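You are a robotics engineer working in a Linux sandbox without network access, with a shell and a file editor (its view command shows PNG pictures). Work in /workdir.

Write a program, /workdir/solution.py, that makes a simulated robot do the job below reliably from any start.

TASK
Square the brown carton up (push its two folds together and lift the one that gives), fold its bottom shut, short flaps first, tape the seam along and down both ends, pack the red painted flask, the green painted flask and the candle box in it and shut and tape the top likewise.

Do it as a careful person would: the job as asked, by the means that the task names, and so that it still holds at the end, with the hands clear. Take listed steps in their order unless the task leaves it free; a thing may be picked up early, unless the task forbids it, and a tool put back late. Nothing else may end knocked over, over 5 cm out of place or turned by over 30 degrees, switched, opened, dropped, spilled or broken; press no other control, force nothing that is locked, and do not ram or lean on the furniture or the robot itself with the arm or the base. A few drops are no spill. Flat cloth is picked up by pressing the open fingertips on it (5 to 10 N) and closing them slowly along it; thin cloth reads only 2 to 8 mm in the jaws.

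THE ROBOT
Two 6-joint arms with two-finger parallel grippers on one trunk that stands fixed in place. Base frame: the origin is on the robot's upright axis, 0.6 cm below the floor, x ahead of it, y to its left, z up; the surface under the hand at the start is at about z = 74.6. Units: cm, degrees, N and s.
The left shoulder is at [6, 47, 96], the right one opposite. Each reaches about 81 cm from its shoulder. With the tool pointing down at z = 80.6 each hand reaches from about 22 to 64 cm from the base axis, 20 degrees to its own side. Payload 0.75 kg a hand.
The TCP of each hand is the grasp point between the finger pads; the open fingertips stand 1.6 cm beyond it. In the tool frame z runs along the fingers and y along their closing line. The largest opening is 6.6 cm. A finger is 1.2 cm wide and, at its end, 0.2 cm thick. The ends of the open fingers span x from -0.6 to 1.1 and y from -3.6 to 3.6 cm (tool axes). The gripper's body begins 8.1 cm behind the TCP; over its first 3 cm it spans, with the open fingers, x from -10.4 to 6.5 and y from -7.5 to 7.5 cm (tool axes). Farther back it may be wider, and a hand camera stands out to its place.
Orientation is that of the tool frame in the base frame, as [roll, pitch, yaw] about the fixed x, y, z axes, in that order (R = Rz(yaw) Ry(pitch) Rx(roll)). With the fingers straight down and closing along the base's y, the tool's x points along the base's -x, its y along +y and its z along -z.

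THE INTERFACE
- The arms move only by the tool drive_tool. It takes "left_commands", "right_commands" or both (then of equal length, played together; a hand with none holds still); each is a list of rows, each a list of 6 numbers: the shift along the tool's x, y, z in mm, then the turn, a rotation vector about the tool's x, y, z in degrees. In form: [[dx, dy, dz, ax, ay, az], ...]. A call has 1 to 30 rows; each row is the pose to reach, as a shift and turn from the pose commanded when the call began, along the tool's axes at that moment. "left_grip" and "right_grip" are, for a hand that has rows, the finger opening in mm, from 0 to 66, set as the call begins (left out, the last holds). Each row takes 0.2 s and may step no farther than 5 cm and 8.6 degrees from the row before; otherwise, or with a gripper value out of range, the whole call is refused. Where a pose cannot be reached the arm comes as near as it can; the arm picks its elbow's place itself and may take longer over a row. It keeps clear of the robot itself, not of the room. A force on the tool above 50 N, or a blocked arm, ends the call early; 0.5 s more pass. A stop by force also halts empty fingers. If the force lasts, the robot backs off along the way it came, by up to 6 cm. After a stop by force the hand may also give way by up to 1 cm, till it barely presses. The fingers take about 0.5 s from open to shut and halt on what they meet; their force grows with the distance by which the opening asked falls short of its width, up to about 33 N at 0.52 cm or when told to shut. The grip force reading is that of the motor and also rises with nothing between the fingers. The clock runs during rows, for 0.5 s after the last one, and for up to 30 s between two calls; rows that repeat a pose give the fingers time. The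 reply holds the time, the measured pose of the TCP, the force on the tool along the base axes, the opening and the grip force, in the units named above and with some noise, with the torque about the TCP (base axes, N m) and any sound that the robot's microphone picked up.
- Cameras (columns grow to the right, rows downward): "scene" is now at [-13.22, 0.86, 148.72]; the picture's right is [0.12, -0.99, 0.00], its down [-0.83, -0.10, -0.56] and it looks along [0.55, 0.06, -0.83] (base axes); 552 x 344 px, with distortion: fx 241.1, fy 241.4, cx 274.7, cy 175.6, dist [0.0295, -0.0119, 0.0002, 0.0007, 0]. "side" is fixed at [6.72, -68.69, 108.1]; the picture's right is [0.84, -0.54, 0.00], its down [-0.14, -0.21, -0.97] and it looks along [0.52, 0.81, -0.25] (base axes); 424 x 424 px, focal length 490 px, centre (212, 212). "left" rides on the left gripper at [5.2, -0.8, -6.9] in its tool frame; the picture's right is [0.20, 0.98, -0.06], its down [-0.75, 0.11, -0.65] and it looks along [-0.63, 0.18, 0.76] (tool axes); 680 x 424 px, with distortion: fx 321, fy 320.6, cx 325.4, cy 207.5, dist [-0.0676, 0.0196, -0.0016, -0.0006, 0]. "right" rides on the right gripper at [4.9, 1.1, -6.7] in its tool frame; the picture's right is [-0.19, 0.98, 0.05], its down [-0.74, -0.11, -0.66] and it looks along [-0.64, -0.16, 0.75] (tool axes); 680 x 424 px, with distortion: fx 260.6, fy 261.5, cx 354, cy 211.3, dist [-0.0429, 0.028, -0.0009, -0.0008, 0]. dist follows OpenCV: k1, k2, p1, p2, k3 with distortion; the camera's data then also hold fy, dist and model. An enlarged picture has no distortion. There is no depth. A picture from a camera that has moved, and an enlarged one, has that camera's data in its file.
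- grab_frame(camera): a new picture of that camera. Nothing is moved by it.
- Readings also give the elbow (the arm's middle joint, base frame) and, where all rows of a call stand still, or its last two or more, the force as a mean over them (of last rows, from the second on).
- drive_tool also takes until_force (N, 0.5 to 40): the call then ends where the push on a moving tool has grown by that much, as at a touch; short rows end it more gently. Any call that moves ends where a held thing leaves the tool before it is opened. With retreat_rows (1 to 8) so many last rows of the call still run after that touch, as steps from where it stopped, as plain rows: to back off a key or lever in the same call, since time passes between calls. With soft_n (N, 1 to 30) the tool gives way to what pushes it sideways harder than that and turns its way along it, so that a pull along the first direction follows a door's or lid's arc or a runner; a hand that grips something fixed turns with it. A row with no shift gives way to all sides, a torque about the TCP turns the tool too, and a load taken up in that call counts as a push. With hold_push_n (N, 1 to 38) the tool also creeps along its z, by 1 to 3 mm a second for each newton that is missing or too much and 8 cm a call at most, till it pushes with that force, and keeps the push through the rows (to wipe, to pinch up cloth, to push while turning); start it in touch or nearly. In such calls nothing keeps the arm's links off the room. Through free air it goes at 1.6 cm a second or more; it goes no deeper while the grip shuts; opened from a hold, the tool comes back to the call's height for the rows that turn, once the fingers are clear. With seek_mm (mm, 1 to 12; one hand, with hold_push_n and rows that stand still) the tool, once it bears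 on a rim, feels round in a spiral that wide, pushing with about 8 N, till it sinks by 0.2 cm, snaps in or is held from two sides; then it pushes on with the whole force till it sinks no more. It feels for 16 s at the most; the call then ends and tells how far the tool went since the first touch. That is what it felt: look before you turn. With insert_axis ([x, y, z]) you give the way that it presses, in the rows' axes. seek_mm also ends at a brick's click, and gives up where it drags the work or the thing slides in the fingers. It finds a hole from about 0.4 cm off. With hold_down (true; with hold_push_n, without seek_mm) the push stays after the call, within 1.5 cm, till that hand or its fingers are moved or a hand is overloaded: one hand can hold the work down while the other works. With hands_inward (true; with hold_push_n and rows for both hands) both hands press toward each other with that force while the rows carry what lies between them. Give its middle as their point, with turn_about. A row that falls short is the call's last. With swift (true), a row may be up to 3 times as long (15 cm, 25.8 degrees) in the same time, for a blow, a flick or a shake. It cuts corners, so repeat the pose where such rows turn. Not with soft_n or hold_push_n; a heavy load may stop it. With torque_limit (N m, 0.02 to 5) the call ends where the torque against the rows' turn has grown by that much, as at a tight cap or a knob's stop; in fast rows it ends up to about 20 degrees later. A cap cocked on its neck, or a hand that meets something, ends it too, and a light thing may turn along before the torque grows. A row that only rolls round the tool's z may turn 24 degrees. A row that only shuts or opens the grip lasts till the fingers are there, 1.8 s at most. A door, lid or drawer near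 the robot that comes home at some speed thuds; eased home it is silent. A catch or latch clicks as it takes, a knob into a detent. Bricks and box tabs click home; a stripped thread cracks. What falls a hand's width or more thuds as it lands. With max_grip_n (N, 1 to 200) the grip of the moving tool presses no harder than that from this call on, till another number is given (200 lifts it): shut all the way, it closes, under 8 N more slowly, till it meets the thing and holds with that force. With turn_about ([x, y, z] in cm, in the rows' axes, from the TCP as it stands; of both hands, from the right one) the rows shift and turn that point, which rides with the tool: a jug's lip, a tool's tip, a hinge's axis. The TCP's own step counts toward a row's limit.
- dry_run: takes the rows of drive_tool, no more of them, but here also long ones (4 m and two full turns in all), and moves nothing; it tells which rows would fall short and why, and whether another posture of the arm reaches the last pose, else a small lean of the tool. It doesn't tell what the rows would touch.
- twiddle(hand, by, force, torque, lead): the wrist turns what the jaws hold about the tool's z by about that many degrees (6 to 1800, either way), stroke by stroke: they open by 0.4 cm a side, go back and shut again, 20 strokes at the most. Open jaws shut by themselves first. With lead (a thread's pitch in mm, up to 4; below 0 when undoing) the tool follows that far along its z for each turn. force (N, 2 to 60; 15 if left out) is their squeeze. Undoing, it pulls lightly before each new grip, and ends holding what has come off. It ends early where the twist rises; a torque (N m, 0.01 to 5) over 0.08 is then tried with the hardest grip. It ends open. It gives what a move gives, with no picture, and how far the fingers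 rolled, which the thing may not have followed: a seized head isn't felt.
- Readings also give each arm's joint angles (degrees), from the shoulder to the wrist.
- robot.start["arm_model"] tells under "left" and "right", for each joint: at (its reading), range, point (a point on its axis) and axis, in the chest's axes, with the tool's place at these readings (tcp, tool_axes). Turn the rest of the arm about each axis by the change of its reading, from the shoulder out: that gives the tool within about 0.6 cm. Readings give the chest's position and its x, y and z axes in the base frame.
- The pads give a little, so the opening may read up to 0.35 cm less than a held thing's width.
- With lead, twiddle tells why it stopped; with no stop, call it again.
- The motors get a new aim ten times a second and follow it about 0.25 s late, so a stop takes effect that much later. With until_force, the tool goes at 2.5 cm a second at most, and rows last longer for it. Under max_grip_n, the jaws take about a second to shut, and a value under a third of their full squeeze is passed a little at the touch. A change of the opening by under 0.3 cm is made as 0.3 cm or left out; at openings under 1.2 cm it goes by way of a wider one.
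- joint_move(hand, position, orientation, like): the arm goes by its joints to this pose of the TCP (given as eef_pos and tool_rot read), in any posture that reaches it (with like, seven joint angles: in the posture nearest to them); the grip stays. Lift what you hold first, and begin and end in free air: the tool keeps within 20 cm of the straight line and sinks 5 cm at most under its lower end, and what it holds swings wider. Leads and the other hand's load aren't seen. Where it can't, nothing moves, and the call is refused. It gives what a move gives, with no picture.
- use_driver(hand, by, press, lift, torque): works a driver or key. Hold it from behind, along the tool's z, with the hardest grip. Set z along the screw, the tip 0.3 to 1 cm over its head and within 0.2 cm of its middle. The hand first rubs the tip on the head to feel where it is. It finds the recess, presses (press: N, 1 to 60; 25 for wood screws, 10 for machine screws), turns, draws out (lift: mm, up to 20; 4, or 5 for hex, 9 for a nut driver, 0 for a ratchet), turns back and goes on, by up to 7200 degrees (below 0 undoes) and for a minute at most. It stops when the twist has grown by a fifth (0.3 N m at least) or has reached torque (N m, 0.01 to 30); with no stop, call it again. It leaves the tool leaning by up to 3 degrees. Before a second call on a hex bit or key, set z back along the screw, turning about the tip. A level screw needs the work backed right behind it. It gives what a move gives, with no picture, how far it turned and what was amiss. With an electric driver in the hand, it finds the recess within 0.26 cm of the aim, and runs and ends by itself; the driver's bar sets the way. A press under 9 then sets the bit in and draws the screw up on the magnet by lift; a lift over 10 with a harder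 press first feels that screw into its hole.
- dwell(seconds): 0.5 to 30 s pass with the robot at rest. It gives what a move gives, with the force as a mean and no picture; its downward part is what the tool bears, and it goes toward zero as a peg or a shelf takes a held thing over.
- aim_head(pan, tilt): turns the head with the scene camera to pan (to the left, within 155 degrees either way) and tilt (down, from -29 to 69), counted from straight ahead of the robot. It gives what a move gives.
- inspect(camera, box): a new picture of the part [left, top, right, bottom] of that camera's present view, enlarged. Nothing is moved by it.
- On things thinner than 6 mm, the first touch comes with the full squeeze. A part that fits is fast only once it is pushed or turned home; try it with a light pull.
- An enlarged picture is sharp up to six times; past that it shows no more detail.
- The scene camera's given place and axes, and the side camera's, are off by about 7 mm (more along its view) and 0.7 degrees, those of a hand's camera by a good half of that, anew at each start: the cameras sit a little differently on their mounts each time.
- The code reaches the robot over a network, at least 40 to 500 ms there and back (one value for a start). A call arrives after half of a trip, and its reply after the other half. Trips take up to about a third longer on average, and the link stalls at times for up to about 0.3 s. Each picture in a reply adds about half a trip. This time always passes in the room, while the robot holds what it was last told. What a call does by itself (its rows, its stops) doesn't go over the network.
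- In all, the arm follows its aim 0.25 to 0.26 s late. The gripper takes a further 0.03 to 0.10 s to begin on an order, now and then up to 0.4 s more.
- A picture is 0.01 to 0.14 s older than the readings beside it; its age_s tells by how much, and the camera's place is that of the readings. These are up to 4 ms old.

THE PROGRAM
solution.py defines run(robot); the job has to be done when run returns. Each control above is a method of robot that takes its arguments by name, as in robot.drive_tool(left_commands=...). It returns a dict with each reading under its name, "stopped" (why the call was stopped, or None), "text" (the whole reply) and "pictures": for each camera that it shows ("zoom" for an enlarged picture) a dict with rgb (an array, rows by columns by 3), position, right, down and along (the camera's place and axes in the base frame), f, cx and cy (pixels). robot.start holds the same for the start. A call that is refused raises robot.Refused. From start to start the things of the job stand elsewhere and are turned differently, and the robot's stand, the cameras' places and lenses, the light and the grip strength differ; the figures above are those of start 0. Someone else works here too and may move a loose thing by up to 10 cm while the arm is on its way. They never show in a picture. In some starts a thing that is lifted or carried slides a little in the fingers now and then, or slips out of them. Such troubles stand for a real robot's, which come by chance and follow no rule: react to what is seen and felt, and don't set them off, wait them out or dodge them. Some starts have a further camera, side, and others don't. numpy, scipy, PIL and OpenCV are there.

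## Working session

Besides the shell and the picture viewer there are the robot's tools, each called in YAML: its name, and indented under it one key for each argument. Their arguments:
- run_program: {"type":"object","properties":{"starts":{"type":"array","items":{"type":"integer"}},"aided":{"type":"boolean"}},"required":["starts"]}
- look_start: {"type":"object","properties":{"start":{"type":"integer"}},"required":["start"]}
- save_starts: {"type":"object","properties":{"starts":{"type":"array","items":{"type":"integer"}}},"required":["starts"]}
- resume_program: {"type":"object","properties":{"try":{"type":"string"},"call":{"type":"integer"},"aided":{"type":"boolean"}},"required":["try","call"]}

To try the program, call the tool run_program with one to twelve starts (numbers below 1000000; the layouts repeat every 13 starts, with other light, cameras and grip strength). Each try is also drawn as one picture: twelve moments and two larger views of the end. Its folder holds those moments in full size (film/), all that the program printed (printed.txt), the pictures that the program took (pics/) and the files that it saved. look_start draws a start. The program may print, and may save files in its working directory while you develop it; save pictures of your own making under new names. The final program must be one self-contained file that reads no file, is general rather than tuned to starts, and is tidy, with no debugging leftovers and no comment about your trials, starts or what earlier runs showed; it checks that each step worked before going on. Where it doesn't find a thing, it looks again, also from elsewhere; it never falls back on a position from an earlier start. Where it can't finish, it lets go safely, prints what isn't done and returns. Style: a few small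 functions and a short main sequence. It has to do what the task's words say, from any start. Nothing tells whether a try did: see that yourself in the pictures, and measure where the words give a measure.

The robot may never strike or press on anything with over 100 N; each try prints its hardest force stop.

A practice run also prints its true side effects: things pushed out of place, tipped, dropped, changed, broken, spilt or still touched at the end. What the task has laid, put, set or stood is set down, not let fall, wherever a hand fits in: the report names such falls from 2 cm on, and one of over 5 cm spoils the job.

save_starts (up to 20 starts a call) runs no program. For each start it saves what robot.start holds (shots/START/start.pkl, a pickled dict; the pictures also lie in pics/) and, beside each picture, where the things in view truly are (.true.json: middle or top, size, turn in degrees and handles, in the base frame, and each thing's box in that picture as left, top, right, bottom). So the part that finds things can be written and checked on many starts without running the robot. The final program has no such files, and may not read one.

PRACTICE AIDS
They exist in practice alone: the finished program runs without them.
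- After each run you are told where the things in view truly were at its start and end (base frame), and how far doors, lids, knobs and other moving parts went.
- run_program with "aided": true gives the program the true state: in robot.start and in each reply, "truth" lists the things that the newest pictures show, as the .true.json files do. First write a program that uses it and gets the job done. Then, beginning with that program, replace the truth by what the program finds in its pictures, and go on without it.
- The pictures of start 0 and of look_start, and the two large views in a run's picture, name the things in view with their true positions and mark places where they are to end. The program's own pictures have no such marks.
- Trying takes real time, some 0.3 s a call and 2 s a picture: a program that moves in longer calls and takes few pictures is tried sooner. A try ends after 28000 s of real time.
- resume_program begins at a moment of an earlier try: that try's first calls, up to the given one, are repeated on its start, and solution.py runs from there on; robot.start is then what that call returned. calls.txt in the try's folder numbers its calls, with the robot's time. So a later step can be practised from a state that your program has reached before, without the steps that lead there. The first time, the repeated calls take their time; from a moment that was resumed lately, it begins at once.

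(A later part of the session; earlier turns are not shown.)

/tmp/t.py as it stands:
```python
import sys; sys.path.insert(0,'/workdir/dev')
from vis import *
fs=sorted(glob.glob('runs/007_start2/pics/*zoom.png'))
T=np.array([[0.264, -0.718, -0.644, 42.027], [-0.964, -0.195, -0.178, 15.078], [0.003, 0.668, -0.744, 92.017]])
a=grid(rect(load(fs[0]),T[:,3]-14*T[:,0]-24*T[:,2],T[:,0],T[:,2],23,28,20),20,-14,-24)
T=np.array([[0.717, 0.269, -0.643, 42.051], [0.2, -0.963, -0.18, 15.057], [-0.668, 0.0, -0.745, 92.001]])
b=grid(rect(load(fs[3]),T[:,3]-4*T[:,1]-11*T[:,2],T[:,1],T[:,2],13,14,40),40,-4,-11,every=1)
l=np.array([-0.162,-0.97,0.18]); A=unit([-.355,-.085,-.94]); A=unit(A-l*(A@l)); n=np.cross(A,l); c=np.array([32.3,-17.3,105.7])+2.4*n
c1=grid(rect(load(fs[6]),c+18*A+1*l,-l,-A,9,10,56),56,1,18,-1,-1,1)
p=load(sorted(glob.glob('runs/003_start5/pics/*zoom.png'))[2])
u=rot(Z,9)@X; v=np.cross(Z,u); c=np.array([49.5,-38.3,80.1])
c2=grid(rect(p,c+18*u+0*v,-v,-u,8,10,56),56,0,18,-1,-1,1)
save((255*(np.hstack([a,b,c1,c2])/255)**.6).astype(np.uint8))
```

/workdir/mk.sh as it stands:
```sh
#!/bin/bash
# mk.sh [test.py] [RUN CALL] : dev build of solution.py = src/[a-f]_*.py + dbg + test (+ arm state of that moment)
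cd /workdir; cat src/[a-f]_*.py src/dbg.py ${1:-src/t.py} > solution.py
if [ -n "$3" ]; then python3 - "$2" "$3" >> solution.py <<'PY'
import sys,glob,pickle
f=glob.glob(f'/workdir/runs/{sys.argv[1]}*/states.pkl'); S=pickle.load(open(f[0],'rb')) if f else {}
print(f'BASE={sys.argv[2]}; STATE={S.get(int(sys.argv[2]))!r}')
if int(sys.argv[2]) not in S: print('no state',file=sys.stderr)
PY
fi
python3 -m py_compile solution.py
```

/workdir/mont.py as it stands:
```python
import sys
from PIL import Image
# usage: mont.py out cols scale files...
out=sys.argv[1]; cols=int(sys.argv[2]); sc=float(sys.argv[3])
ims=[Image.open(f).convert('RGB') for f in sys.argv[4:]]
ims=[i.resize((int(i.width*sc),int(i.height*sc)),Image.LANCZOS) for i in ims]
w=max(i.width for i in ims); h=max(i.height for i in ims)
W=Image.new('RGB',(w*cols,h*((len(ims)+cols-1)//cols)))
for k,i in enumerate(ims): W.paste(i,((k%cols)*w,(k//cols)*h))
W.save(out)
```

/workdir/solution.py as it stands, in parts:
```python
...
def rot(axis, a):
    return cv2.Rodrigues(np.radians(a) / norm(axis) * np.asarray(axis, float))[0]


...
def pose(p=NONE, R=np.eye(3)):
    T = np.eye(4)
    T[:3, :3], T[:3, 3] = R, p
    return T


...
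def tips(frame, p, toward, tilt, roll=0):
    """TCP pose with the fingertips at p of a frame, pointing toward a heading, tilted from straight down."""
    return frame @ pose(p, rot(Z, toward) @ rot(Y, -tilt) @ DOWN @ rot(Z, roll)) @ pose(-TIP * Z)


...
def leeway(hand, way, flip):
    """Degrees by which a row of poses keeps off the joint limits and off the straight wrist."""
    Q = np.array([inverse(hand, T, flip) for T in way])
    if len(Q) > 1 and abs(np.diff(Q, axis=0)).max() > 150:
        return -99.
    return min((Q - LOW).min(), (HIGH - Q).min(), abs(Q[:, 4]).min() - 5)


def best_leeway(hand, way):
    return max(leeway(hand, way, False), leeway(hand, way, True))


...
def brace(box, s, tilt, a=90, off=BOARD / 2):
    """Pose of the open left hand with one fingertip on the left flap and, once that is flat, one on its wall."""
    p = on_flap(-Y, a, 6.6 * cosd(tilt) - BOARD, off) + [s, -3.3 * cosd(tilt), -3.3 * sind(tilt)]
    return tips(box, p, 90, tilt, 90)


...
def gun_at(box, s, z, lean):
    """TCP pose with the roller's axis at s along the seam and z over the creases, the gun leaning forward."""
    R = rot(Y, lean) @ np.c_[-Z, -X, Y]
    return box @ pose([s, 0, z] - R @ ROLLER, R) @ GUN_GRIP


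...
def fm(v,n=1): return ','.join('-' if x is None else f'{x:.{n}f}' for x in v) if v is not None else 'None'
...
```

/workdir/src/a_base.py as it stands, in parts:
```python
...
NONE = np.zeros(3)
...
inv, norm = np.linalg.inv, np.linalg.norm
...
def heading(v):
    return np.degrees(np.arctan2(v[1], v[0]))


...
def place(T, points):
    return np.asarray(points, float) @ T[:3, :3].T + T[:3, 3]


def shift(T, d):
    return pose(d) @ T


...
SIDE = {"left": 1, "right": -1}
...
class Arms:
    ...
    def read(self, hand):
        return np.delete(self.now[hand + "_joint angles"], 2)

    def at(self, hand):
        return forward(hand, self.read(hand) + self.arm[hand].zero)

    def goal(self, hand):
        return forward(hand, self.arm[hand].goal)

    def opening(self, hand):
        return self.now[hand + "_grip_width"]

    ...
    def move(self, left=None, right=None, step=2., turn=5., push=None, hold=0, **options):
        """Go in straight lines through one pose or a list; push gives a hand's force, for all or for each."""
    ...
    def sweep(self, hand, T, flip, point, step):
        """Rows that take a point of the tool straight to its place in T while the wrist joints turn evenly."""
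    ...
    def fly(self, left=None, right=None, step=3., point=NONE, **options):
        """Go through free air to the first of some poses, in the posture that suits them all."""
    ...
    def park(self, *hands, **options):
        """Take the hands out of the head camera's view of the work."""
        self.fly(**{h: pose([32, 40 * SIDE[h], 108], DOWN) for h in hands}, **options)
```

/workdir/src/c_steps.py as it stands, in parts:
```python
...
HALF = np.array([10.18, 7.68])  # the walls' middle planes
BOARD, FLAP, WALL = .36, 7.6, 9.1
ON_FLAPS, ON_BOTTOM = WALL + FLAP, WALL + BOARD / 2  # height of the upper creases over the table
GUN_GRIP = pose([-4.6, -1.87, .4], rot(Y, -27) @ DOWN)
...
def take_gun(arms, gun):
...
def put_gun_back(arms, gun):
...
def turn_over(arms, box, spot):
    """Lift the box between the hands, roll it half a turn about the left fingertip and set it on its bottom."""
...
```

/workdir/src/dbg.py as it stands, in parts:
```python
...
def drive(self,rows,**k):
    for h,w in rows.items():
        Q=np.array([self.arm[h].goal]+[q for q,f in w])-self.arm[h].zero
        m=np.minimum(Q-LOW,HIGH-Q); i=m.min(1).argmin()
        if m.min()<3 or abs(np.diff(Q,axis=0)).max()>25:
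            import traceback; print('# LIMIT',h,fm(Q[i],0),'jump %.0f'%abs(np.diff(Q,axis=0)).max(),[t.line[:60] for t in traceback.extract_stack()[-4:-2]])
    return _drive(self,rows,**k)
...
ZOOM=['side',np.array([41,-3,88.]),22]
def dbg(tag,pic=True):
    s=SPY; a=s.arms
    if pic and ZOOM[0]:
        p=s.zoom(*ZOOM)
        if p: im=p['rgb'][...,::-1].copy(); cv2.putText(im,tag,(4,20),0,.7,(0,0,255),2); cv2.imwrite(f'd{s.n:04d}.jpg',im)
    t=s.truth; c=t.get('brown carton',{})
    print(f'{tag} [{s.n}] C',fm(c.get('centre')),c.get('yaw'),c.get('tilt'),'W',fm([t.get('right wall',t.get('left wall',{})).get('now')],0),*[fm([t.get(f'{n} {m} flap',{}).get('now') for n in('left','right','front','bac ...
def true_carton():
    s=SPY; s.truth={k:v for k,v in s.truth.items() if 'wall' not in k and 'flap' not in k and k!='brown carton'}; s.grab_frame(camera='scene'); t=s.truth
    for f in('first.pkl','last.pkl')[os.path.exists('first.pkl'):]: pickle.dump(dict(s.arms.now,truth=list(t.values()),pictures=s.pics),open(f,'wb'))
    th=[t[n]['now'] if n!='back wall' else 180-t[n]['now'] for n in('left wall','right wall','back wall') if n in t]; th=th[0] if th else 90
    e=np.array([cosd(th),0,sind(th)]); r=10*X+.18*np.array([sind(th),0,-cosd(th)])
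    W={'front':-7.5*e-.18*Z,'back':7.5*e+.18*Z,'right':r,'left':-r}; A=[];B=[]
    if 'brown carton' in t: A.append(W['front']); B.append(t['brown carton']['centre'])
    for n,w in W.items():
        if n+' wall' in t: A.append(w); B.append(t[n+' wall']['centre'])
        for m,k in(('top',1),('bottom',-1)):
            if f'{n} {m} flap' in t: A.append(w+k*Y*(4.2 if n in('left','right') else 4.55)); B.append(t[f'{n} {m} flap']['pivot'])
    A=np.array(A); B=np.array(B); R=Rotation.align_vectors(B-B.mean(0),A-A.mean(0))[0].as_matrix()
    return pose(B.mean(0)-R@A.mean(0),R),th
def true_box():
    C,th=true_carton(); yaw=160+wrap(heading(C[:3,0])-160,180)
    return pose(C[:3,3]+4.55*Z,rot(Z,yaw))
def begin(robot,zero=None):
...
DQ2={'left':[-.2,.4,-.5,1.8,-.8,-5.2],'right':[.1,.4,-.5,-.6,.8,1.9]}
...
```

View /tmp/a.png

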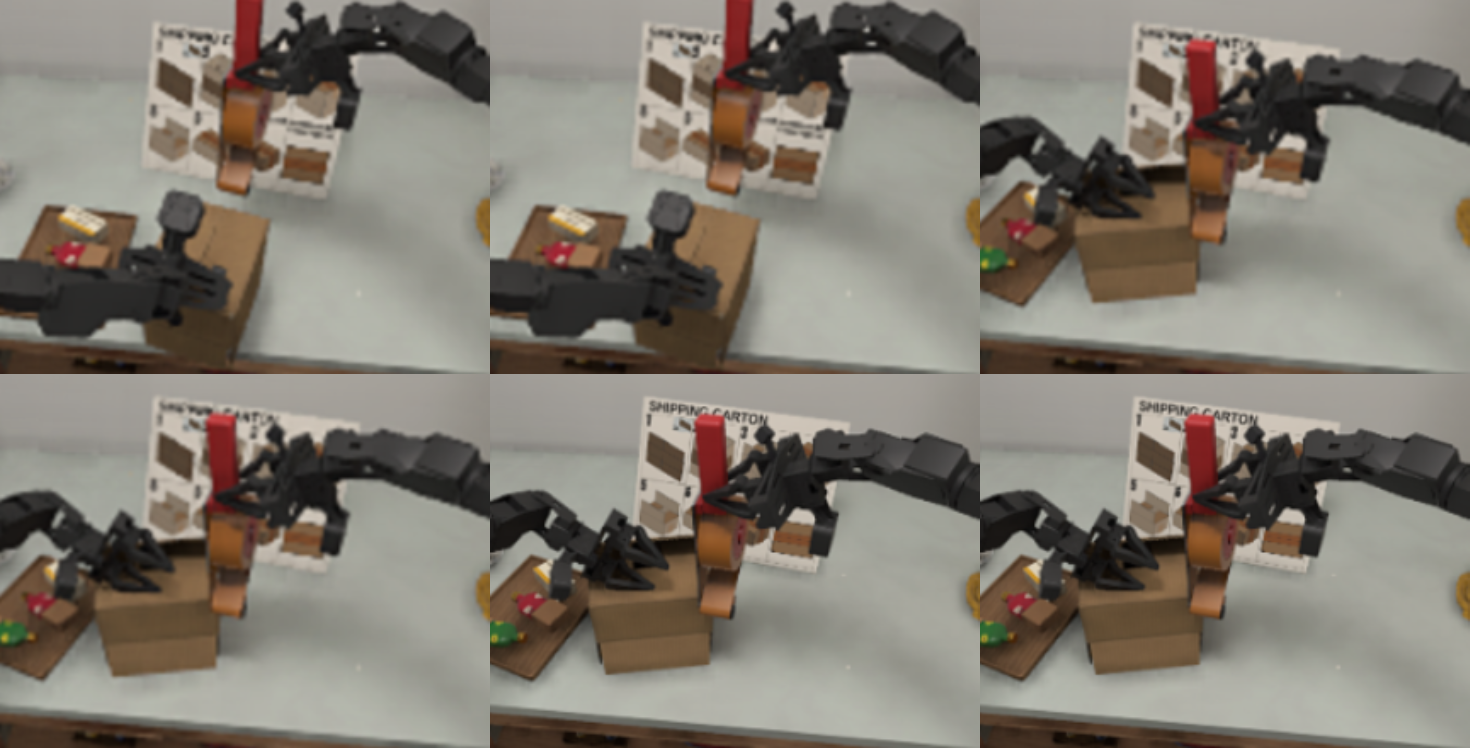

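```bash
cd /workdir && cat > /tmp/k1.py <<'EOF'
import runpy,numpy as np
G=runpy.run_path('/workdir/solution.py'); globals().update(G)
for x in(36,41):
 for y in(0,-3,-6):
  for az in(140,147,154,161):
    o=[]
    for zz in(91.6,83):
        box=pose([x,y,zz],rot(Z,az))
        w=[gun_at(box,*p) for p in[(-13,-4.4,-36),(-11.6,-4.4,-36),(-11.6,-.5,-36),(-12,2.6,-25),(-9.4,1.2,0)]]
        t=[leeway('right',[gun_at(box,s,1.2,L*(s+9.4)/19) for s in np.linspace(-9.4,9.6,9)],False) for L in(0,20)]
        n=leeway('right',[gun_at(box,*p) for p in[(12.8,2.4,45),(11.6,-4.4,45),(17,7,45)]],True)
        l=[best_leeway('left',[T]) for T in(tips(box,[-2,0,.6],180,50),tips(box,[6.5,0,.6],180,50),brace(box,0,60),brace(box,7,42),tips(box,[0,-8,-8.3],90,75))]
        o.append(fm([leeway('right',w,False)]+t+[n],0)+' L '+fm(l,0))
    print(x,y,az,' | '.join(o))
EOF
python3 /tmp/k1.py
```

```text
36 0 140 15,-99,-99,-9 L 16,18,20,32,8 | 3,-99,-99,21 L 13,19,13,32,-5
36 0 147 21,-99,-99,28 L 23,26,27,40,15 | 12,-99,-99,34 L 19,25,18,36,2
36 0 154 28,-5,-99,43 L 30,34,33,45,20 | 20,-3,-99,41 L 26,31,23,39,7
36 0 161 14,16,-99,36 L 38,42,38,46,24 | 11,5,-99,38 L 33,38,27,39,11
36 -3 140 16,-99,-99,19 L 19,19,18,33,5 | 6,-99,-99,32 L 14,19,9,29,-8
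36 -3 147 22,-99,-99,40 L 26,28,25,40,12 | 15,-99,-99,39 L 21,25,15,33,-0
36 -3 154 30,3,-99,43 L 33,36,30,45,18 | 23,-3,-99,44 L 28,32,20,36,5
36 -3 161 19,16,-99,37 L 38,44,35,45,22 | 14,7,-99,38 L 30,37,25,38,9
36 -6 140 18,-99,-99,33 L 22,21,14,32,1 | 9,-99,-99,37 L 16,19,5,26,-14
36 -6 147 25,-99,-99,40 L 29,30,21,39,9 | 18,-99,-99,43 L 23,26,12,30,-3
36 -6 154 32,12,-99,43 L 36,38,27,43,16 | 25,-1,-99,45 L 28,33,18,33,3
36 -6 161 21,17,-99,37 L 33,42,32,45,20 | 16,9,-99,39 L 25,33,22,36,7
41 0 140 19,-99,-99,-9 L 13,12,10,26,-5 | 8,-99,-99,24 L 8,14,2,26,-23
41 0 147 26,-99,-99,31 L 20,21,19,34,6 | 17,-99,-99,34 L 15,20,10,30,-7
41 0 154 9,14,-99,37 L 27,29,25,41,13 | 9,2,-99,38 L 22,26,16,33,0
41 0 161 -9,20,-99,30 L 35,38,31,45,18 | -9,11,-99,32 L 29,33,21,36,6
41 -3 140 20,-99,-99,22 L 17,15,4,26,-14 | 10,-99,-99,32 L 10,14,-5,23,-22
41 -3 147 27,-99,-99,43 L 23,23,15,34,3 | 19,-99,-99,39 L 18,21,6,27,-11
41 -3 154 16,15,-99,37 L 31,32,23,39,11 | 12,4,-99,38 L 25,28,13,31,-2
41 -3 161 -9,21,-4,30 L 35,40,28,43,17 | -9,13,-99,32 L 27,35,18,34,4
41 -6 140 22,-99,-99,37 L 21,17,-9,25,-14 | 13,-99,-99,37 L 13,14,-12,19,-22
41 -6 147 29,-1,-99,43 L 27,26,10,32,-2 | 22,-3,-99,43 L 20,22,2,24,-19
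41 -6 154 19,16,-99,37 L 32,34,19,36,8 | 14,6,-99,38 L 24,29,10,28,-5
41 -6 161 -9,22,3,30 L 29,40,25,40,14 | -9,15,-99,33 L 22,31,16,31,2
```

```bash
cd /workdir && cat > src/t2.py <<'EOF'
def run(robot):
    arms=begin(robot,DQ2); table=74.9; fake=hasattr(type(robot),'fake')
    spot=pose([41,-3.3,table],rot(Z,154)); gun=pose([47.0,-41.7,77.8],rot(Z,-9))
    see=lambda: shift(spot,ON_FLAPS*Z) if fake else true_box()
    box=see()
    f=lambda b,up=0,gap=0: [tips(b, -s * (HALF[1] + BOARD + gap) * Y+(up-7.5)*Z, 90 * s, 75, 0) for s in SIDE.values()]
    arms.fly(*zip(f(box,15,6),f(box)),left_grip=66,right_grip=66); arms.move(*f(box,0,2)); arms.move(*f(box),step=.7)
    for b,up in((box,0),(box,1),(shift(spot,ON_FLAPS*Z),1),(shift(spot,ON_FLAPS*Z),0)): arms.move(*f(b,up),push={h:14*s*b[:3,1] for h,s in SIDE.items()},step=.6)
    arms.move(*f(b,0,2),step=.7); arms.move(*f(b,15,6)); arms.park(*SIDE)
    box=see(); print('# box',fm(box[:3,3]),heading(box[:3,0]))
    take_gun(arms,gun)
    def roll(*points, push=NONE, step=.6):
        arms.move(right=[gun_at(box, *p) for p in points], push={"right": box[:3, :3] @ push}, step=step)
    def straddle(z,s=6.5): return tips(box, [s, 0, z], 180, 50)
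    end, top, foot = HALF[0] + BOARD / 2 + 1.2, BOARD / 2 + 1.2, -4.4
    roller, hold = arms.arm["right"].point, brace(box, 2, 60)
    arms.fly(left=[straddle(11,-1), straddle(0)], left_grip=66)
    arms.move(left=straddle(6.5,-1))
    arms.move(left=straddle(.6,-1), push={"left": -18 * Z}, step=.7)
    arms.fly(right=[gun_at(box, -end - 3, 5, -10), gun_at(box, -end, foot, 0), gun_at(box, 0, top, 0), gun_at(box, 10, top, -10)], step=2.)
    dbg('ready',0)
    for lean in(-20,-28,-36):
        roll((-end - 1.5, -1.5, lean),(-end - 1.5, -6, lean), step=1.2)
        for z in(-6,-4.5,-3,-1.5):
            roll((-end, z, lean), push=4 * X); print(z,SPY.snd,end=';')
        got=SPY.snd
        dbg(f'wall {lean}',0)
        if got: break
    roll((-end, -.6, lean), push=4 * X)
    dbg('start wall',0)
    roll((-end - .2, top + 1.2, lean), (-9.4, top + 1.2, -10))
    arms.move(left=straddle(.6), push={"left": -14 * Z}, step=.7); dbg('slid',0)
    roll((-9.4, top - .2, -10), (0, top - .2, -10), push=-6 * Z)
    dbg('mid',0)
    if not fake and norm(see()[:2,3]-box[:2,3])>1.5: return
    arms.move(left=straddle(7), step=1.2)
    arms.fly(left=[shift(hold, box[:3, :3] @ [3, -3, 9]), hold], step=2.)
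    arms.move(left=shift(hold, box[:3, :3] @ [0, -1, 1]))
    arms.move(left=hold, push={"left": -14 * Z}, step=.7)
    roll((9.6, top - .2, -10), push=-6 * Z); ZOOM[1:]=place(box,[10,0,0]),9
    dbg('end')
    roll((9.6, top + 1.5, -10))
    arms.drive({"right": arms.sweep("right", gun_at(box, end + 1.2, top + 1, 45), True, roller, 1.)})
    dbg('corner')
    roll((end + 1, -.8, 45))
    for z in(-.8,-2,-3,-4,-5,-6):
        roll((end, z, 45), push=-4 * X); print(z,SPY.snd,end=';')
    dbg('far wall')
    roll((end + 2, -6, 45), (end + 6, top + 6, 45), step=1.2)
    dbg('cut')
    arms.move(left=shift(hold, box[:3, :3] @ [0, -6, 8]))
    arms.park("left"); put_gun_back(arms,gun); arms.park('right'); dbg('taped')
    ZOOM[1:]=place(box,[4,0,-8]),14
    turn_over(arms,see(),spot); dbg('over'); ZOOM[0]='scene'; dbg('over')
EOF
./mk.sh src/t2.py 044 123; python3 fake.py
```

```text
# box 41.0,-3.3,91.6 154.0
# [array([10.,  1.]), array([10.,  3.])]
# LIMIT right 36,28,138,-29,-64,-175 jump 7 ["turn_over(arms,see(),spot); dbg('over'); ZOOM[0]='scene'; db", 'arms.move(*hands(start, gap=2))']
# LIMIT right 36,28,138,-29,-64,-175 jump 1 ["turn_over(arms,see(),spot); dbg('over'); ZOOM[0]='scene'; db", 'arms.move(*way[0], step=.7)']
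# LIMIT right 38,29,134,-28,-61,-174 jump 0 ['carry(way[:1], .5)', 'arms.move(*zip(*way), step=step, turn=4., push={"left": sque']
# LIMIT right 38,29,134,-28,-61,-174 jump 2 ['carry(way[1:2], .8)', 'arms.move(*zip(*way), step=step, turn=4., push={"left": sque']no state
```

resume_program:
  try: "044_start2"
  call: 123
  aided: true

```text
start 2: the program crashed; ended at 300 s after 42 calls; force stops 1, the hardest at 50 N; side effects: carton back bottom is still touched; carton front bottom is still touched; tape gun is still touched; picture: runs/050_start2/film.png
truly, at the start (base frame, cm): brown carton middle [45.2, -2.1, 75.1], turned -90.0 degrees; red painted flask middle [49.3, 22.9, 77.1], turned 73.0 degrees; brown carton inside top [41.2, -2.1, 82.8], turned -90.0 degrees; green painted flask middle [41.1, 27.8, 77.1], turned -84.0 degrees; candle box middle [57.5, 23.0, 77.0], turned -122.0 degrees; order tray middle [49.0, 24.3, 75.8], turned -99.0 degrees; brown carton back bottom flap middle [36.7, -17.1, 76.0], turned to 0.0 degrees (shut 90.0, open 0.0); brown carton front bottom flap middle [36.8, -2.1, 75.1], turned to 0.0 degrees (shut 90.0, open 0.0); brown carton left bottom flap middle [37.2, 0.4, 75.8], turned to 0.0 degrees (shut 90.0, open 0.0); brown carton right bottom flap middle [37.1, -19.6, 75.4], turned to -0.0 degrees (shut 90.0, open 0.0); brown carton back wall middle [45.1, -17.1, 76.0], turned to 178.0 degrees (shut 90.0, open 0.0); brown carton left wall middle [45.2, 0.4, 75.8], turned to 2.0 degrees (shut 90.0, open 0.0); brown carton back top flap middle [53.5, -17.2, 76.0], turned to 0.0 degrees (shut 90.0, open 0.0); brown carton left top flap middle [53.2, 0.3, 75.8], turned to 0.0 degrees (shut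 90.0, open 0.0); brown carton front top flap middle [53.6, -2.2, 75.1], turned to 0.0 degrees (shut 90.0, open 0.0); checked cloth middle [71.2, 49.9, 77.0], its own corners [[78.0, 49.3, 78.0], [76.5, 41.9, 75.1], [77.1, 43.8, 77.8], [67.5, 60.9, 75.0]], 22% lying open
truly, at the end (base frame, cm): brown carton middle [43.5, 3.2, 87.1], turned 153.0 degrees; red painted flask middle [49.3, 22.9, 77.1], turned 73.0 degrees; green painted flask middle [41.1, 27.8, 77.1], turned -84.0 degrees; candle box middle [57.5, 23.0, 77.0], turned -122.0 degrees; brown carton front bottom flap middle [41.8, -0.2, 91.9], turned to 85.9 degrees (shut 90.0, open 0.0); brown carton back bottom flap middle [38.2, -7.1, 91.9], turned to 86.7 degrees (shut 90.0, open 0.0); brown carton right bottom flap middle [34.3, -0.7, 91.3], turned to 89.5 degrees (shut 90.0, open 0.0); brown carton left bottom flap middle [45.7, -6.5, 91.3], turned to 89.5 degrees (shut 90.0, open 0.0); red tape gun middle [61.6, -12.5, 97.6], turned 129.0 degrees; brown carton back wall middle [36.5, -10.5, 87.1], turned to 90.1 degrees (shut 90.0, open 0.0); brown carton right wall middle [30.9, 1.0, 87.1], turned to 89.9 degrees (shut 90.0, open 0.0); brown carton left wall middle [49.1, -8.2, 87.1], turned to 89.9 degrees (shut 90.0, open 0.0); brown carton front top flap middle [43.5, 3.2, 78.7], turned to 0.5 degrees (shut 90.0, open 0.0); brown carton back top flap middle [36.5, -10.5, 78.7], turned to -0.1 degrees (shut 90.0, open 0.0); brown carton right top flap middle [30.9, 1.0, 79.1], turned to -0.0 degrees (shut 90.0, open 0.0); brown carton left top flap middle [49.1, -8.2, 79.1], turned to 0.0 degrees (shut 90.0, open 0.0)
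truly, parts that move: brown carton back bottom flap turns from 90 (shut) to 0 (open) degrees: 0 at the start, 0 to 90.3 on the way, 86.7 at the end; brown carton front bottom flap turns from 90 (shut) to 0 (open) degrees: 0 at the start, 0 to 90.3 on the way, 85.9 at the end; brown carton left bottom flap turns from 90 (shut) to 0 (open) degrees: 0 at the start, 0 to 90 on the way, 89.5 at the end; brown carton right bottom flap turns from 90 (shut) to 0 (open) degrees: -0 at the start, -0 to 90 on the way, 89.5 at the end; brown carton back wall turns from 90 (shut) to 0 (open) degrees: 178 at the start, 90.1 to 178 on the way, 90.1 at the end; brown carton left wall turns from 90 (shut) to 0 (open) degrees: 2 at the start, 2 to 89.9 on the way, 89.9 at the end; brown carton back top flap turns from 90 (shut) to 0 (open) degrees: 0 at the start, -1.1 to 0 on the way, -0.1 at the end; brown carton left top flap turns from 90 (shut) to 0 (open) degrees: 0 at the start, 0 to 0 on the way, 0 at the end
  jm left
  jm right
# box 40.1,-3.6,91.6 153.01561941973307
ready [148] C 43.5,3.2,87.1 153.0 90 W 90 90,90,90,90 0,-0,0,-0 e-0.1,0.2,-0.3 e0.0,0.1,0.6 
-6 ;-4.5 ;-3 ;-1.5 ;wall -20 [153] C 43.5,3.2,87.1 153.0 90 W 90 90,90,90,90 0,-0,0,-0 e-0.1,0.2,-0.3 e-0.0,0.1,-0.2 
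-6 ;-4.5 ;-3 ;-1.5 ;wall -28 [158] C 43.5,3.2,87.1 153.0 90 W 90 90,90,90,90 0,-0,0,-0 e-0.1,0.2,-0.3 e-0.2,0.2,-0.3 
-6 ;-4.5 ;-3 ;-1.5 ;wall -36 [163] C 43.5,3.2,87.1 153.0 90 W 90 90,90,90,90 0,-0,0,-0 e-0.1,0.2,-0.3 e-0.2,0.3,-0.5 
start wall [164] C 43.5,3.2,87.1 153.0 90 W 90 90,90,90,90 0,-0,0,-0 e-0.1,0.2,-0.3 e-0.3,0.3,-0.4 
  STOPPED stopped in row 12 (right hand): the force on the tool passed its limit at 50 N (the readings are from after the stop); the commanded pose is now the measured one
  TXT stops so far: 1, the hardest at 50 N
  TXT stopped in row 12 (right hand): the force on the tool passed its limit at 50 N (the readings are from after the stop); the commanded pose is now the measured one
Traceback (most recent call last):
  File "solution.py", line 606, in run
    roll((-end - .2, top + 1.2, lean), (-9.4, top + 1.2, -10))
    ~~~~^^^^^^^^^^^^^^^^^^^^^^^^^^^^^^^^^^^^^^^^^^^^^^^^^^^^^^
  File "solution.py", line 588, in roll
    arms.move(right=[gun_at(box, *p) for p in points], push={"right": box[:3, :3] @ push}, step=step)
    ~~~~~~~~~^^^^^^^^^^^^^^^^^^^^^^^^^^^^^^^^^^^^^^^^^^^^^^^^^^^^^^^^^^^^^^^^^^^^^^^^^^^^^^^^^^^^^^^^
  File "solution.py", line 228, in move
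    self.drive({h: way + way[-1:] * hold for h, way in rows.items()}, **options)
    ~~~~~~~~~~^^^^^^^^^^^^^^^^^^^^^^^^^^^^^^^^^^^^^^^^^^^^^^^^^^^^^^^^^^^^^^^^^^
  File "solution.py", line 537, in drive
    return _drive(self,rows,**k)
  File "solution.py", line 208, in drive
    raise Failed(f"the arm was stopped: {self.now['stopped']}")
<run_path>.Failed: the arm was stopped: stopped in row 12 (right hand): the force on the tool passed its limit at 50 N (the readings are from after the stop); the commanded pose is now the measured one
```

```bash
cd /workdir && python3 mont.py /tmp/a.png 3 1.0 runs/031_start2/pics/{170,173,176}_zoom.png runs/032_start2/pics/{173,182,190}_zoom.png
```

```text
(no output)
```

View /tmp/a.png

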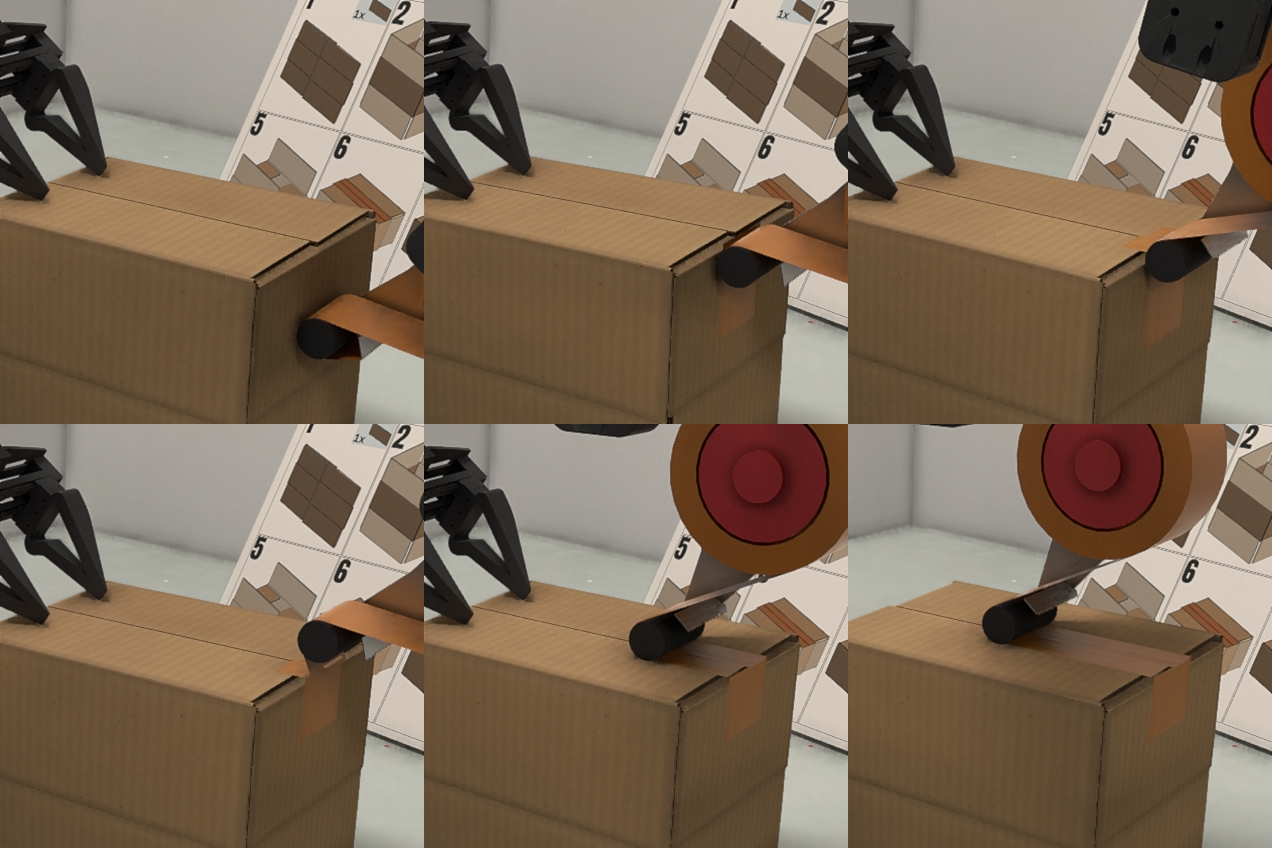

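```bash
cd /workdir
python3 - <<'EOF'
s=open('/workdir/src/t2.py').read()
a=s.index("    box=see()\n"); b=s.index("    def roll(")
s=s[:a]+"    box=pose([40.1,-3.6,91.6],rot(Z,153))\n"+s[b:]
a=s.index("    arms.fly(left=[straddle(11"); b=s.index("    roll((-end - .2, top + 1.2")
s=s[:a]+'''    arms.move(left=straddle(.6,-1), push={"left": -25 * Z}, step=.7)
    FF=lambda: fm(box[:3,:3].T@arms.now['right_ft_force'])
    for lean,F in((-10,4),(-10,6),(-10,8),(-10,10)):
        roll((-end - 1.5, -1.5, lean),(-end - 1.5, -5.5, lean), step=1.2); print(FF())
        roll((-end, -5.5, lean), push=F * X); print(FF(),SPY.snd)
        roll((-end, -1, lean), push=F * X); print(FF(),SPY.snd)
        got=SPY.snd
        dbg(f'wall {F}',0)
        if SPY.truth['brown carton']['centre'][0]<42.7: return
        if got: break
    else: return
'''+s[b:]
s=s.replace("roll((end, z, 45), push=-4 * X)","roll((end, z, 45), push=-F * X)").replace('arms.move(left=hold, push={"left": -14 * Z}','arms.move(left=hold, push={"left": -20 * Z}')
s=s[:s.index("    ZOOM[1:]=place(box,[4,0,-8])")]
open('/workdir/src/t2.py','w').write(s)
EOF
./mk.sh src/t2.py 050 148
```

```text
(no output)
```

resume_program:
  try: "050_start2"
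  call: 148
  aided: true

```text
start 2: the program ran to its end; ended at 374 s after 45 calls; force stops 0; side effects: none; picture: runs/051_start2/film.png
truly, at the start (base frame, cm): brown carton middle [45.2, -2.1, 75.1], turned -90.0 degrees; red painted flask middle [49.3, 22.9, 77.1], turned 73.0 degrees; brown carton inside top [41.2, -2.1, 82.8], turned -90.0 degrees; green painted flask middle [41.1, 27.8, 77.1], turned -84.0 degrees; candle box middle [57.5, 23.0, 77.0], turned -122.0 degrees; order tray middle [49.0, 24.3, 75.8], turned -99.0 degrees; brown carton back bottom flap middle [36.7, -17.1, 76.0], turned to 0.0 degrees (shut 90.0, open 0.0); brown carton front bottom flap middle [36.8, -2.1, 75.1], turned to 0.0 degrees (shut 90.0, open 0.0); brown carton left bottom flap middle [37.2, 0.4, 75.8], turned to 0.0 degrees (shut 90.0, open 0.0); brown carton right bottom flap middle [37.1, -19.6, 75.4], turned to -0.0 degrees (shut 90.0, open 0.0); brown carton back wall middle [45.1, -17.1, 76.0], turned to 178.0 degrees (shut 90.0, open 0.0); brown carton left wall middle [45.2, 0.4, 75.8], turned to 2.0 degrees (shut 90.0, open 0.0); brown carton back top flap middle [53.5, -17.2, 76.0], turned to 0.0 degrees (shut 90.0, open 0.0); brown carton left top flap middle [53.2, 0.3, 75.8], turned to 0.0 degrees (shut 90.0, open 0.0); brown carton front top flap middle [53.6, -2.2, 75.1], turned to 0.0 degrees (shut 90.0, open 0.0); checked cloth middle [71.2, 49.9, 77.0], its own corners [[78.0, 49.3, 78.0], [76.5, 41.9, 75.1], [77.1, 43.8, 77.8], [67.5, 60.9, 75.0]], 22% lying open
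truly, at the end (base frame, cm): brown carton middle [34.9, 8.6, 87.1], turned 164.0 degrees; red painted flask middle [49.3, 22.9, 77.1], turned 73.0 degrees; brown carton inside top [32.8, 1.2, 91.0], turned 164.0 degrees; green painted flask middle [41.1, 27.8, 77.1], turned -84.0 degrees; candle box middle [57.5, 23.0, 77.0], turned -122.0 degrees; red tape gun middle [49.1, -42.1, 77.8], turned -9.0 degrees; brown carton front bottom flap middle [34.1, 5.6, 94.0], turned to 52.6 degrees (shut 90.0, open 0.0); brown carton back bottom flap middle [30.9, -3.4, 94.3], turned to 46.5 degrees (shut 90.0, open 0.0); brown carton back wall middle [30.2, -6.1, 87.1], turned to 92.4 degrees (shut 90.0, open 0.0); order tray middle [49.0, 24.3, 75.8], turned -99.0 degrees; brown carton right bottom flap middle [26.4, 2.8, 91.3], turned to 88.6 degrees (shut 90.0, open 0.0); brown carton right wall middle [22.7, 4.0, 87.1], turned to 87.6 degrees (shut 90.0, open 0.0); brown carton front top flap middle [34.9, 8.5, 78.7], turned to 1.4 degrees (shut 90.0, open 0.0); brown carton left bottom flap middle [38.7, -0.3, 91.3], turned to 88.7 degrees (shut 90.0, open 0.0); brown carton back top flap middle [30.2, -6.1, 78.7], turned to -0.2 degrees (shut 90.0, open 0.0); brown carton left wall middle [42.3, -1.5, 87.1], turned to 87.6 degrees (shut 90.0, open 0.0)
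truly, parts that move: brown carton back bottom flap turns from 90 (shut) to 0 (open) degrees: 0 at the start, 0 to 90.3 on the way, 46.5 at the end; brown carton front bottom flap turns from 90 (shut) to 0 (open) degrees: 0 at the start, 0 to 90.3 on the way, 52.6 at the end; brown carton left bottom flap turns from 90 (shut) to 0 (open) degrees: 0 at the start, 0 to 90 on the way, 88.7 at the end; brown carton right bottom flap turns from 90 (shut) to 0 (open) degrees: -0 at the start, -0 to 90 on the way, 88.6 at the end; brown carton back wall turns from 90 (shut) to 0 (open) degrees: 178 at the start, 90.1 to 178 on the way, 92.4 at the end; brown carton left wall turns from 90 (shut) to 0 (open) degrees: 2 at the start, 2 to 89.9 on the way, 87.6 at the end; brown carton back top flap turns from 90 (shut) to 0 (open) degrees: 0 at the start, -1.1 to 3.2 on the way, -0.2 at the end; brown carton left top flap turns from 90 (shut) to 0 (open) degrees: 0 at the start, 0 to 0 on the way, 0 at the end
-0.8,-0.1,-0.7
-12.0,-9.9,-5.7 
-5.1,-3.0,-9.9 
wall 4 [153] C 43.5,3.2,87.1 153.0 90 W 90 90,90,90,90 0,-0,0,-0 e-0.1,0.0,-0.2 e-0.1,0.1,-0.1 
0.4,0.1,-0.1
-13.1,-8.7,-5.5 
-6.2,-1.6,-9.5  rip
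wall 6 [156] C 43.5,3.2,87.1 153.0 90 W 90 90,90,90,90 0,-0,0,-0 e-0.1,0.0,-0.2 e-0.4,0.5,-0.1  rip
slid [158] C 43.5,3.2,87.1 153.0 90 W 90 90,90,90,90 0,-0,0,-0 e0.0,0.3,-0.2 e0.2,0.1,-0.1 
mid [159] C 42.4,3.4,87.9 153.0 91 W 90 90,90,90,90 0,-0,-1,1 e-0.4,0.2,-0.0 e2.5,-2.4,-0.9 
end [168] C 36.5,6.0,87.1 154.0 90 W 87 90,90,90,52 0,-0,-5,3 e0.2,-0.1,-0.4 e3.2,-2.3,-1.0  rip
corner [172] C 36.5,6.0,87.1 154.0 90 W 87 90,90,90,46 0,-0,-5,3 e0.1,-0.2,-0.4 e0.2,0.0,0.3  snap
-0.8 ;-2 ;-3 ;-4 ;-5 ;-6 ;far wall [180] C 36.5,6.0,87.1 154.0 90 W 87 90,90,90,46 0,-0,-5,3 e0.1,-0.2,-0.4 e2.4,-0.6,1.9 
cut [182] C 36.5,6.0,87.1 154.0 90 W 87 90,90,90,46 0,-0,-5,3 e0.1,-0.2,-0.4 e0.1,0.0,0.2 
taped [193] C 34.9,8.6,87.1 164.0 90 W 88 89,89,53,46 0,-0,1,-0 e0.1,-0.1,-0.0 e-0.2,0.2,-0.0
```

```bash
cd /workdir && cp src/t2.py src/t3.py && cat > src/t2.py <<'EOF'
def run(robot):
    arms=begin(robot,DQ2)
    arms.fly(right=tips(np.eye(4),[51,-14,93],125,15))
    ZOOM[:]='right',np.array([42,-1.5,88]),10; dbg('back')
    ZOOM[:]='side',np.array([36,0,90]),12; dbg('side')
EOF
./mk.sh src/t2.py 051 193
```

```text
(no output)
```

resume_program:
  try: "051_start2"
  call: 193
  aided: false

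```text
start 2: the program ran to its end; ended at 383 s after 6 calls; force stops 0; side effects: none; picture: runs/052_start2/film.png
truly, at the start (base frame, cm): brown carton middle [45.2, -2.1, 75.1], turned -90.0 degrees; red painted flask middle [49.3, 22.9, 77.1], turned 73.0 degrees; brown carton inside top [41.2, -2.1, 82.8], turned -90.0 degrees; green painted flask middle [41.1, 27.8, 77.1], turned -84.0 degrees; candle box middle [57.5, 23.0, 77.0], turned -122.0 degrees; order tray middle [49.0, 24.3, 75.8], turned -99.0 degrees; brown carton back bottom flap middle [36.7, -17.1, 76.0], turned to 0.0 degrees (shut 90.0, open 0.0); brown carton front bottom flap middle [36.8, -2.1, 75.1], turned to 0.0 degrees (shut 90.0, open 0.0); brown carton left bottom flap middle [37.2, 0.4, 75.8], turned to 0.0 degrees (shut 90.0, open 0.0); brown carton right bottom flap middle [37.1, -19.6, 75.4], turned to -0.0 degrees (shut 90.0, open 0.0); brown carton back wall middle [45.1, -17.1, 76.0], turned to 178.0 degrees (shut 90.0, open 0.0); brown carton left wall middle [45.2, 0.4, 75.8], turned to 2.0 degrees (shut 90.0, open 0.0); brown carton back top flap middle [53.5, -17.2, 76.0], turned to 0.0 degrees (shut 90.0, open 0.0); brown carton left top flap middle [53.2, 0.3, 75.8], turned to 0.0 degrees (shut 90.0, open 0.0); brown carton front top flap middle [53.6, -2.2, 75.1], turned to 0.0 degrees (shut 90.0, open 0.0); checked cloth middle [71.2, 49.9, 77.0], its own corners [[78.0, 49.3, 78.0], [76.5, 41.9, 75.1], [77.1, 43.8, 77.8], [67.5, 60.9, 75.0]], 22% lying open
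truly, at the end (base frame, cm): brown carton middle [36.9, 8.2, 87.1], turned 154.0 degrees; red painted flask middle [49.3, 22.9, 77.1], turned 73.0 degrees; brown carton inside top [33.5, 1.3, 91.0], turned 154.0 degrees; green painted flask middle [41.1, 27.8, 77.1], turned -84.0 degrees; candle box middle [57.5, 23.0, 77.0], turned -122.0 degrees; brown carton left wall middle [42.4, -3.1, 87.1], turned to 87.7 degrees (shut 90.0, open 0.0); brown carton left bottom flap middle [39.1, -1.2, 91.3], turned to 88.7 degrees (shut 90.0, open 0.0); brown carton left top flap middle [42.4, -3.1, 79.1], turned to 0.0 degrees (shut 90.0, open 0.0); brown carton back bottom flap middle [30.9, -2.9, 94.3], turned to 46.8 degrees (shut 90.0, open 0.0); brown carton back wall middle [29.7, -5.4, 87.1], turned to 92.3 degrees (shut 90.0, open 0.0); brown carton front bottom flap middle [35.6, 5.5, 94.0], turned to 52.6 degrees (shut 90.0, open 0.0); brown carton back top flap middle [29.6, -5.4, 78.7], turned to -0.2 degrees (shut 90.0, open 0.0); brown carton right bottom flap middle [27.5, 4.1, 91.4], turned to 88.5 degrees (shut 90.0, open 0.0); brown carton front top flap middle [36.9, 8.1, 78.7], turned to 1.4 degrees (shut 90.0, open 0.0); leaflet middle [81.5, -10.0, 88.2], turned -105.0 degrees; red tape gun middle [48.6, -41.9, 77.8], turned -8.0 degrees
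truly, parts that move: brown carton back bottom flap turns from 90 (shut) to 0 (open) degrees: 0 at the start, 0 to 90.3 on the way, 46.8 at the end; brown carton front bottom flap turns from 90 (shut) to 0 (open) degrees: 0 at the start, 0 to 90.3 on the way, 52.6 at the end; brown carton left bottom flap turns from 90 (shut) to 0 (open) degrees: 0 at the start, 0 to 90 on the way, 88.7 at the end; brown carton right bottom flap turns from 90 (shut) to 0 (open) degrees: -0 at the start, -0 to 90 on the way, 88.5 at the end; brown carton back wall turns from 90 (shut) to 0 (open) degrees: 178 at the start, 90.1 to 178 on the way, 92.3 at the end; brown carton left wall turns from 90 (shut) to 0 (open) degrees: 2 at the start, 2 to 89.9 on the way, 87.7 at the end; brown carton back top flap turns from 90 (shut) to 0 (open) degrees: 0 at the start, -0.6 to 4.3 on the way, -0.2 at the end; brown carton left top flap turns from 90 (shut) to 0 (open) degrees: 0 at the start, 0 to 0 on the way, 0 at the end
back [197] C None None None W - -,-,-,- -,-,-,- e0.0,-0.1,-0.1 e-0.1,0.1,-0.2 
side [199] C None None None W - -,-,-,- -,-,-,- e0.0,-0.1,-0.1 e-0.1,0.1,-0.2
```

```bash
cd /workdir && python3 mont.py /tmp/a.png 3 0.9 runs/052_start2/d*.jpg runs/051_start2/d0168.jpg
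```

```text
(no output)
```

View /tmp/a.png

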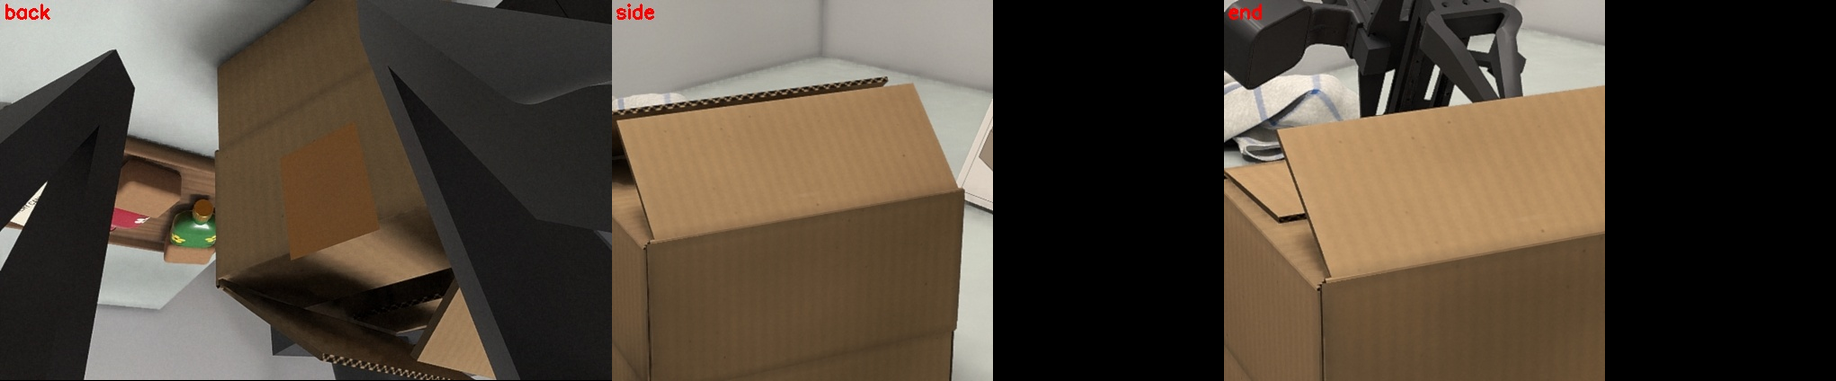

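```bash
cd /workdir && python3 - <<'EOF'
s=open('/workdir/src/dbg.py').read()
s=s.replace("for h in SIDE],s.snd); s.snd=''","for h in SIDE],slip(),s.snd); s.snd=''")
s=s.replace("def true_carton():",'''def slip():
    a=SPY.arms; g=SPY.truth.get('red tape gun')
    if not(g and a.arm['right'].load>3): return ''
    M=inv(a.at('right')@inv(GUN_GRIP))
    return 'slip '+fm(place(M,g['centre']))+' h '+(fm(place(M,g['handles'][0])-[-9.3,-1.87,0]) if g.get('handles') else '')+f" g{a.opening('right')}"
def true_carton():''')
open('/workdir/src/dbg.py','w').write(s)
s=open('/workdir/src/t3.py').read()
a=s.index("    FF=lambda")
s=s[:a]+'''    def log(tag):
        print(tag,'e',fm(box[:3,:3].T@(place(arms.at('right'),roller)-place(arms.goal('right'),roller))),slip(),'C',fm(SPY.truth['brown carton']['centre']),SPY.snd); got=SPY.snd; SPY.snd=''; return got
    L=-22; SPY.grab_frame(camera='scene'); log('ready')
    roll((-end - 1.5, -1.5, L),(-end - 1.5, -4.2, L), step=1.2); log('near')
    for F in(3,4,5,6,7,8):
        roll((-end, -4.2, L), push=F * X)
        if log(f'press {F}'): break
        roll((-end, -3, L),(-end, -4.2, L), push=F * X)
        if log(f'rub {F}'): break
    for z in(-3,-2,-1,0):
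        roll((-end, z, L), push=F * X); log(f'z {z}')
    roll((-end - .3, 0, L)); log('off')
    roll((-end - .3, top + 2, L/2), (-9, top + 2, -10)); log('over')
'''
open('/workdir/src/t2.py','w').write(s)
EOF
./mk.sh src/t2.py 050 148
```

```text
(no output)
```

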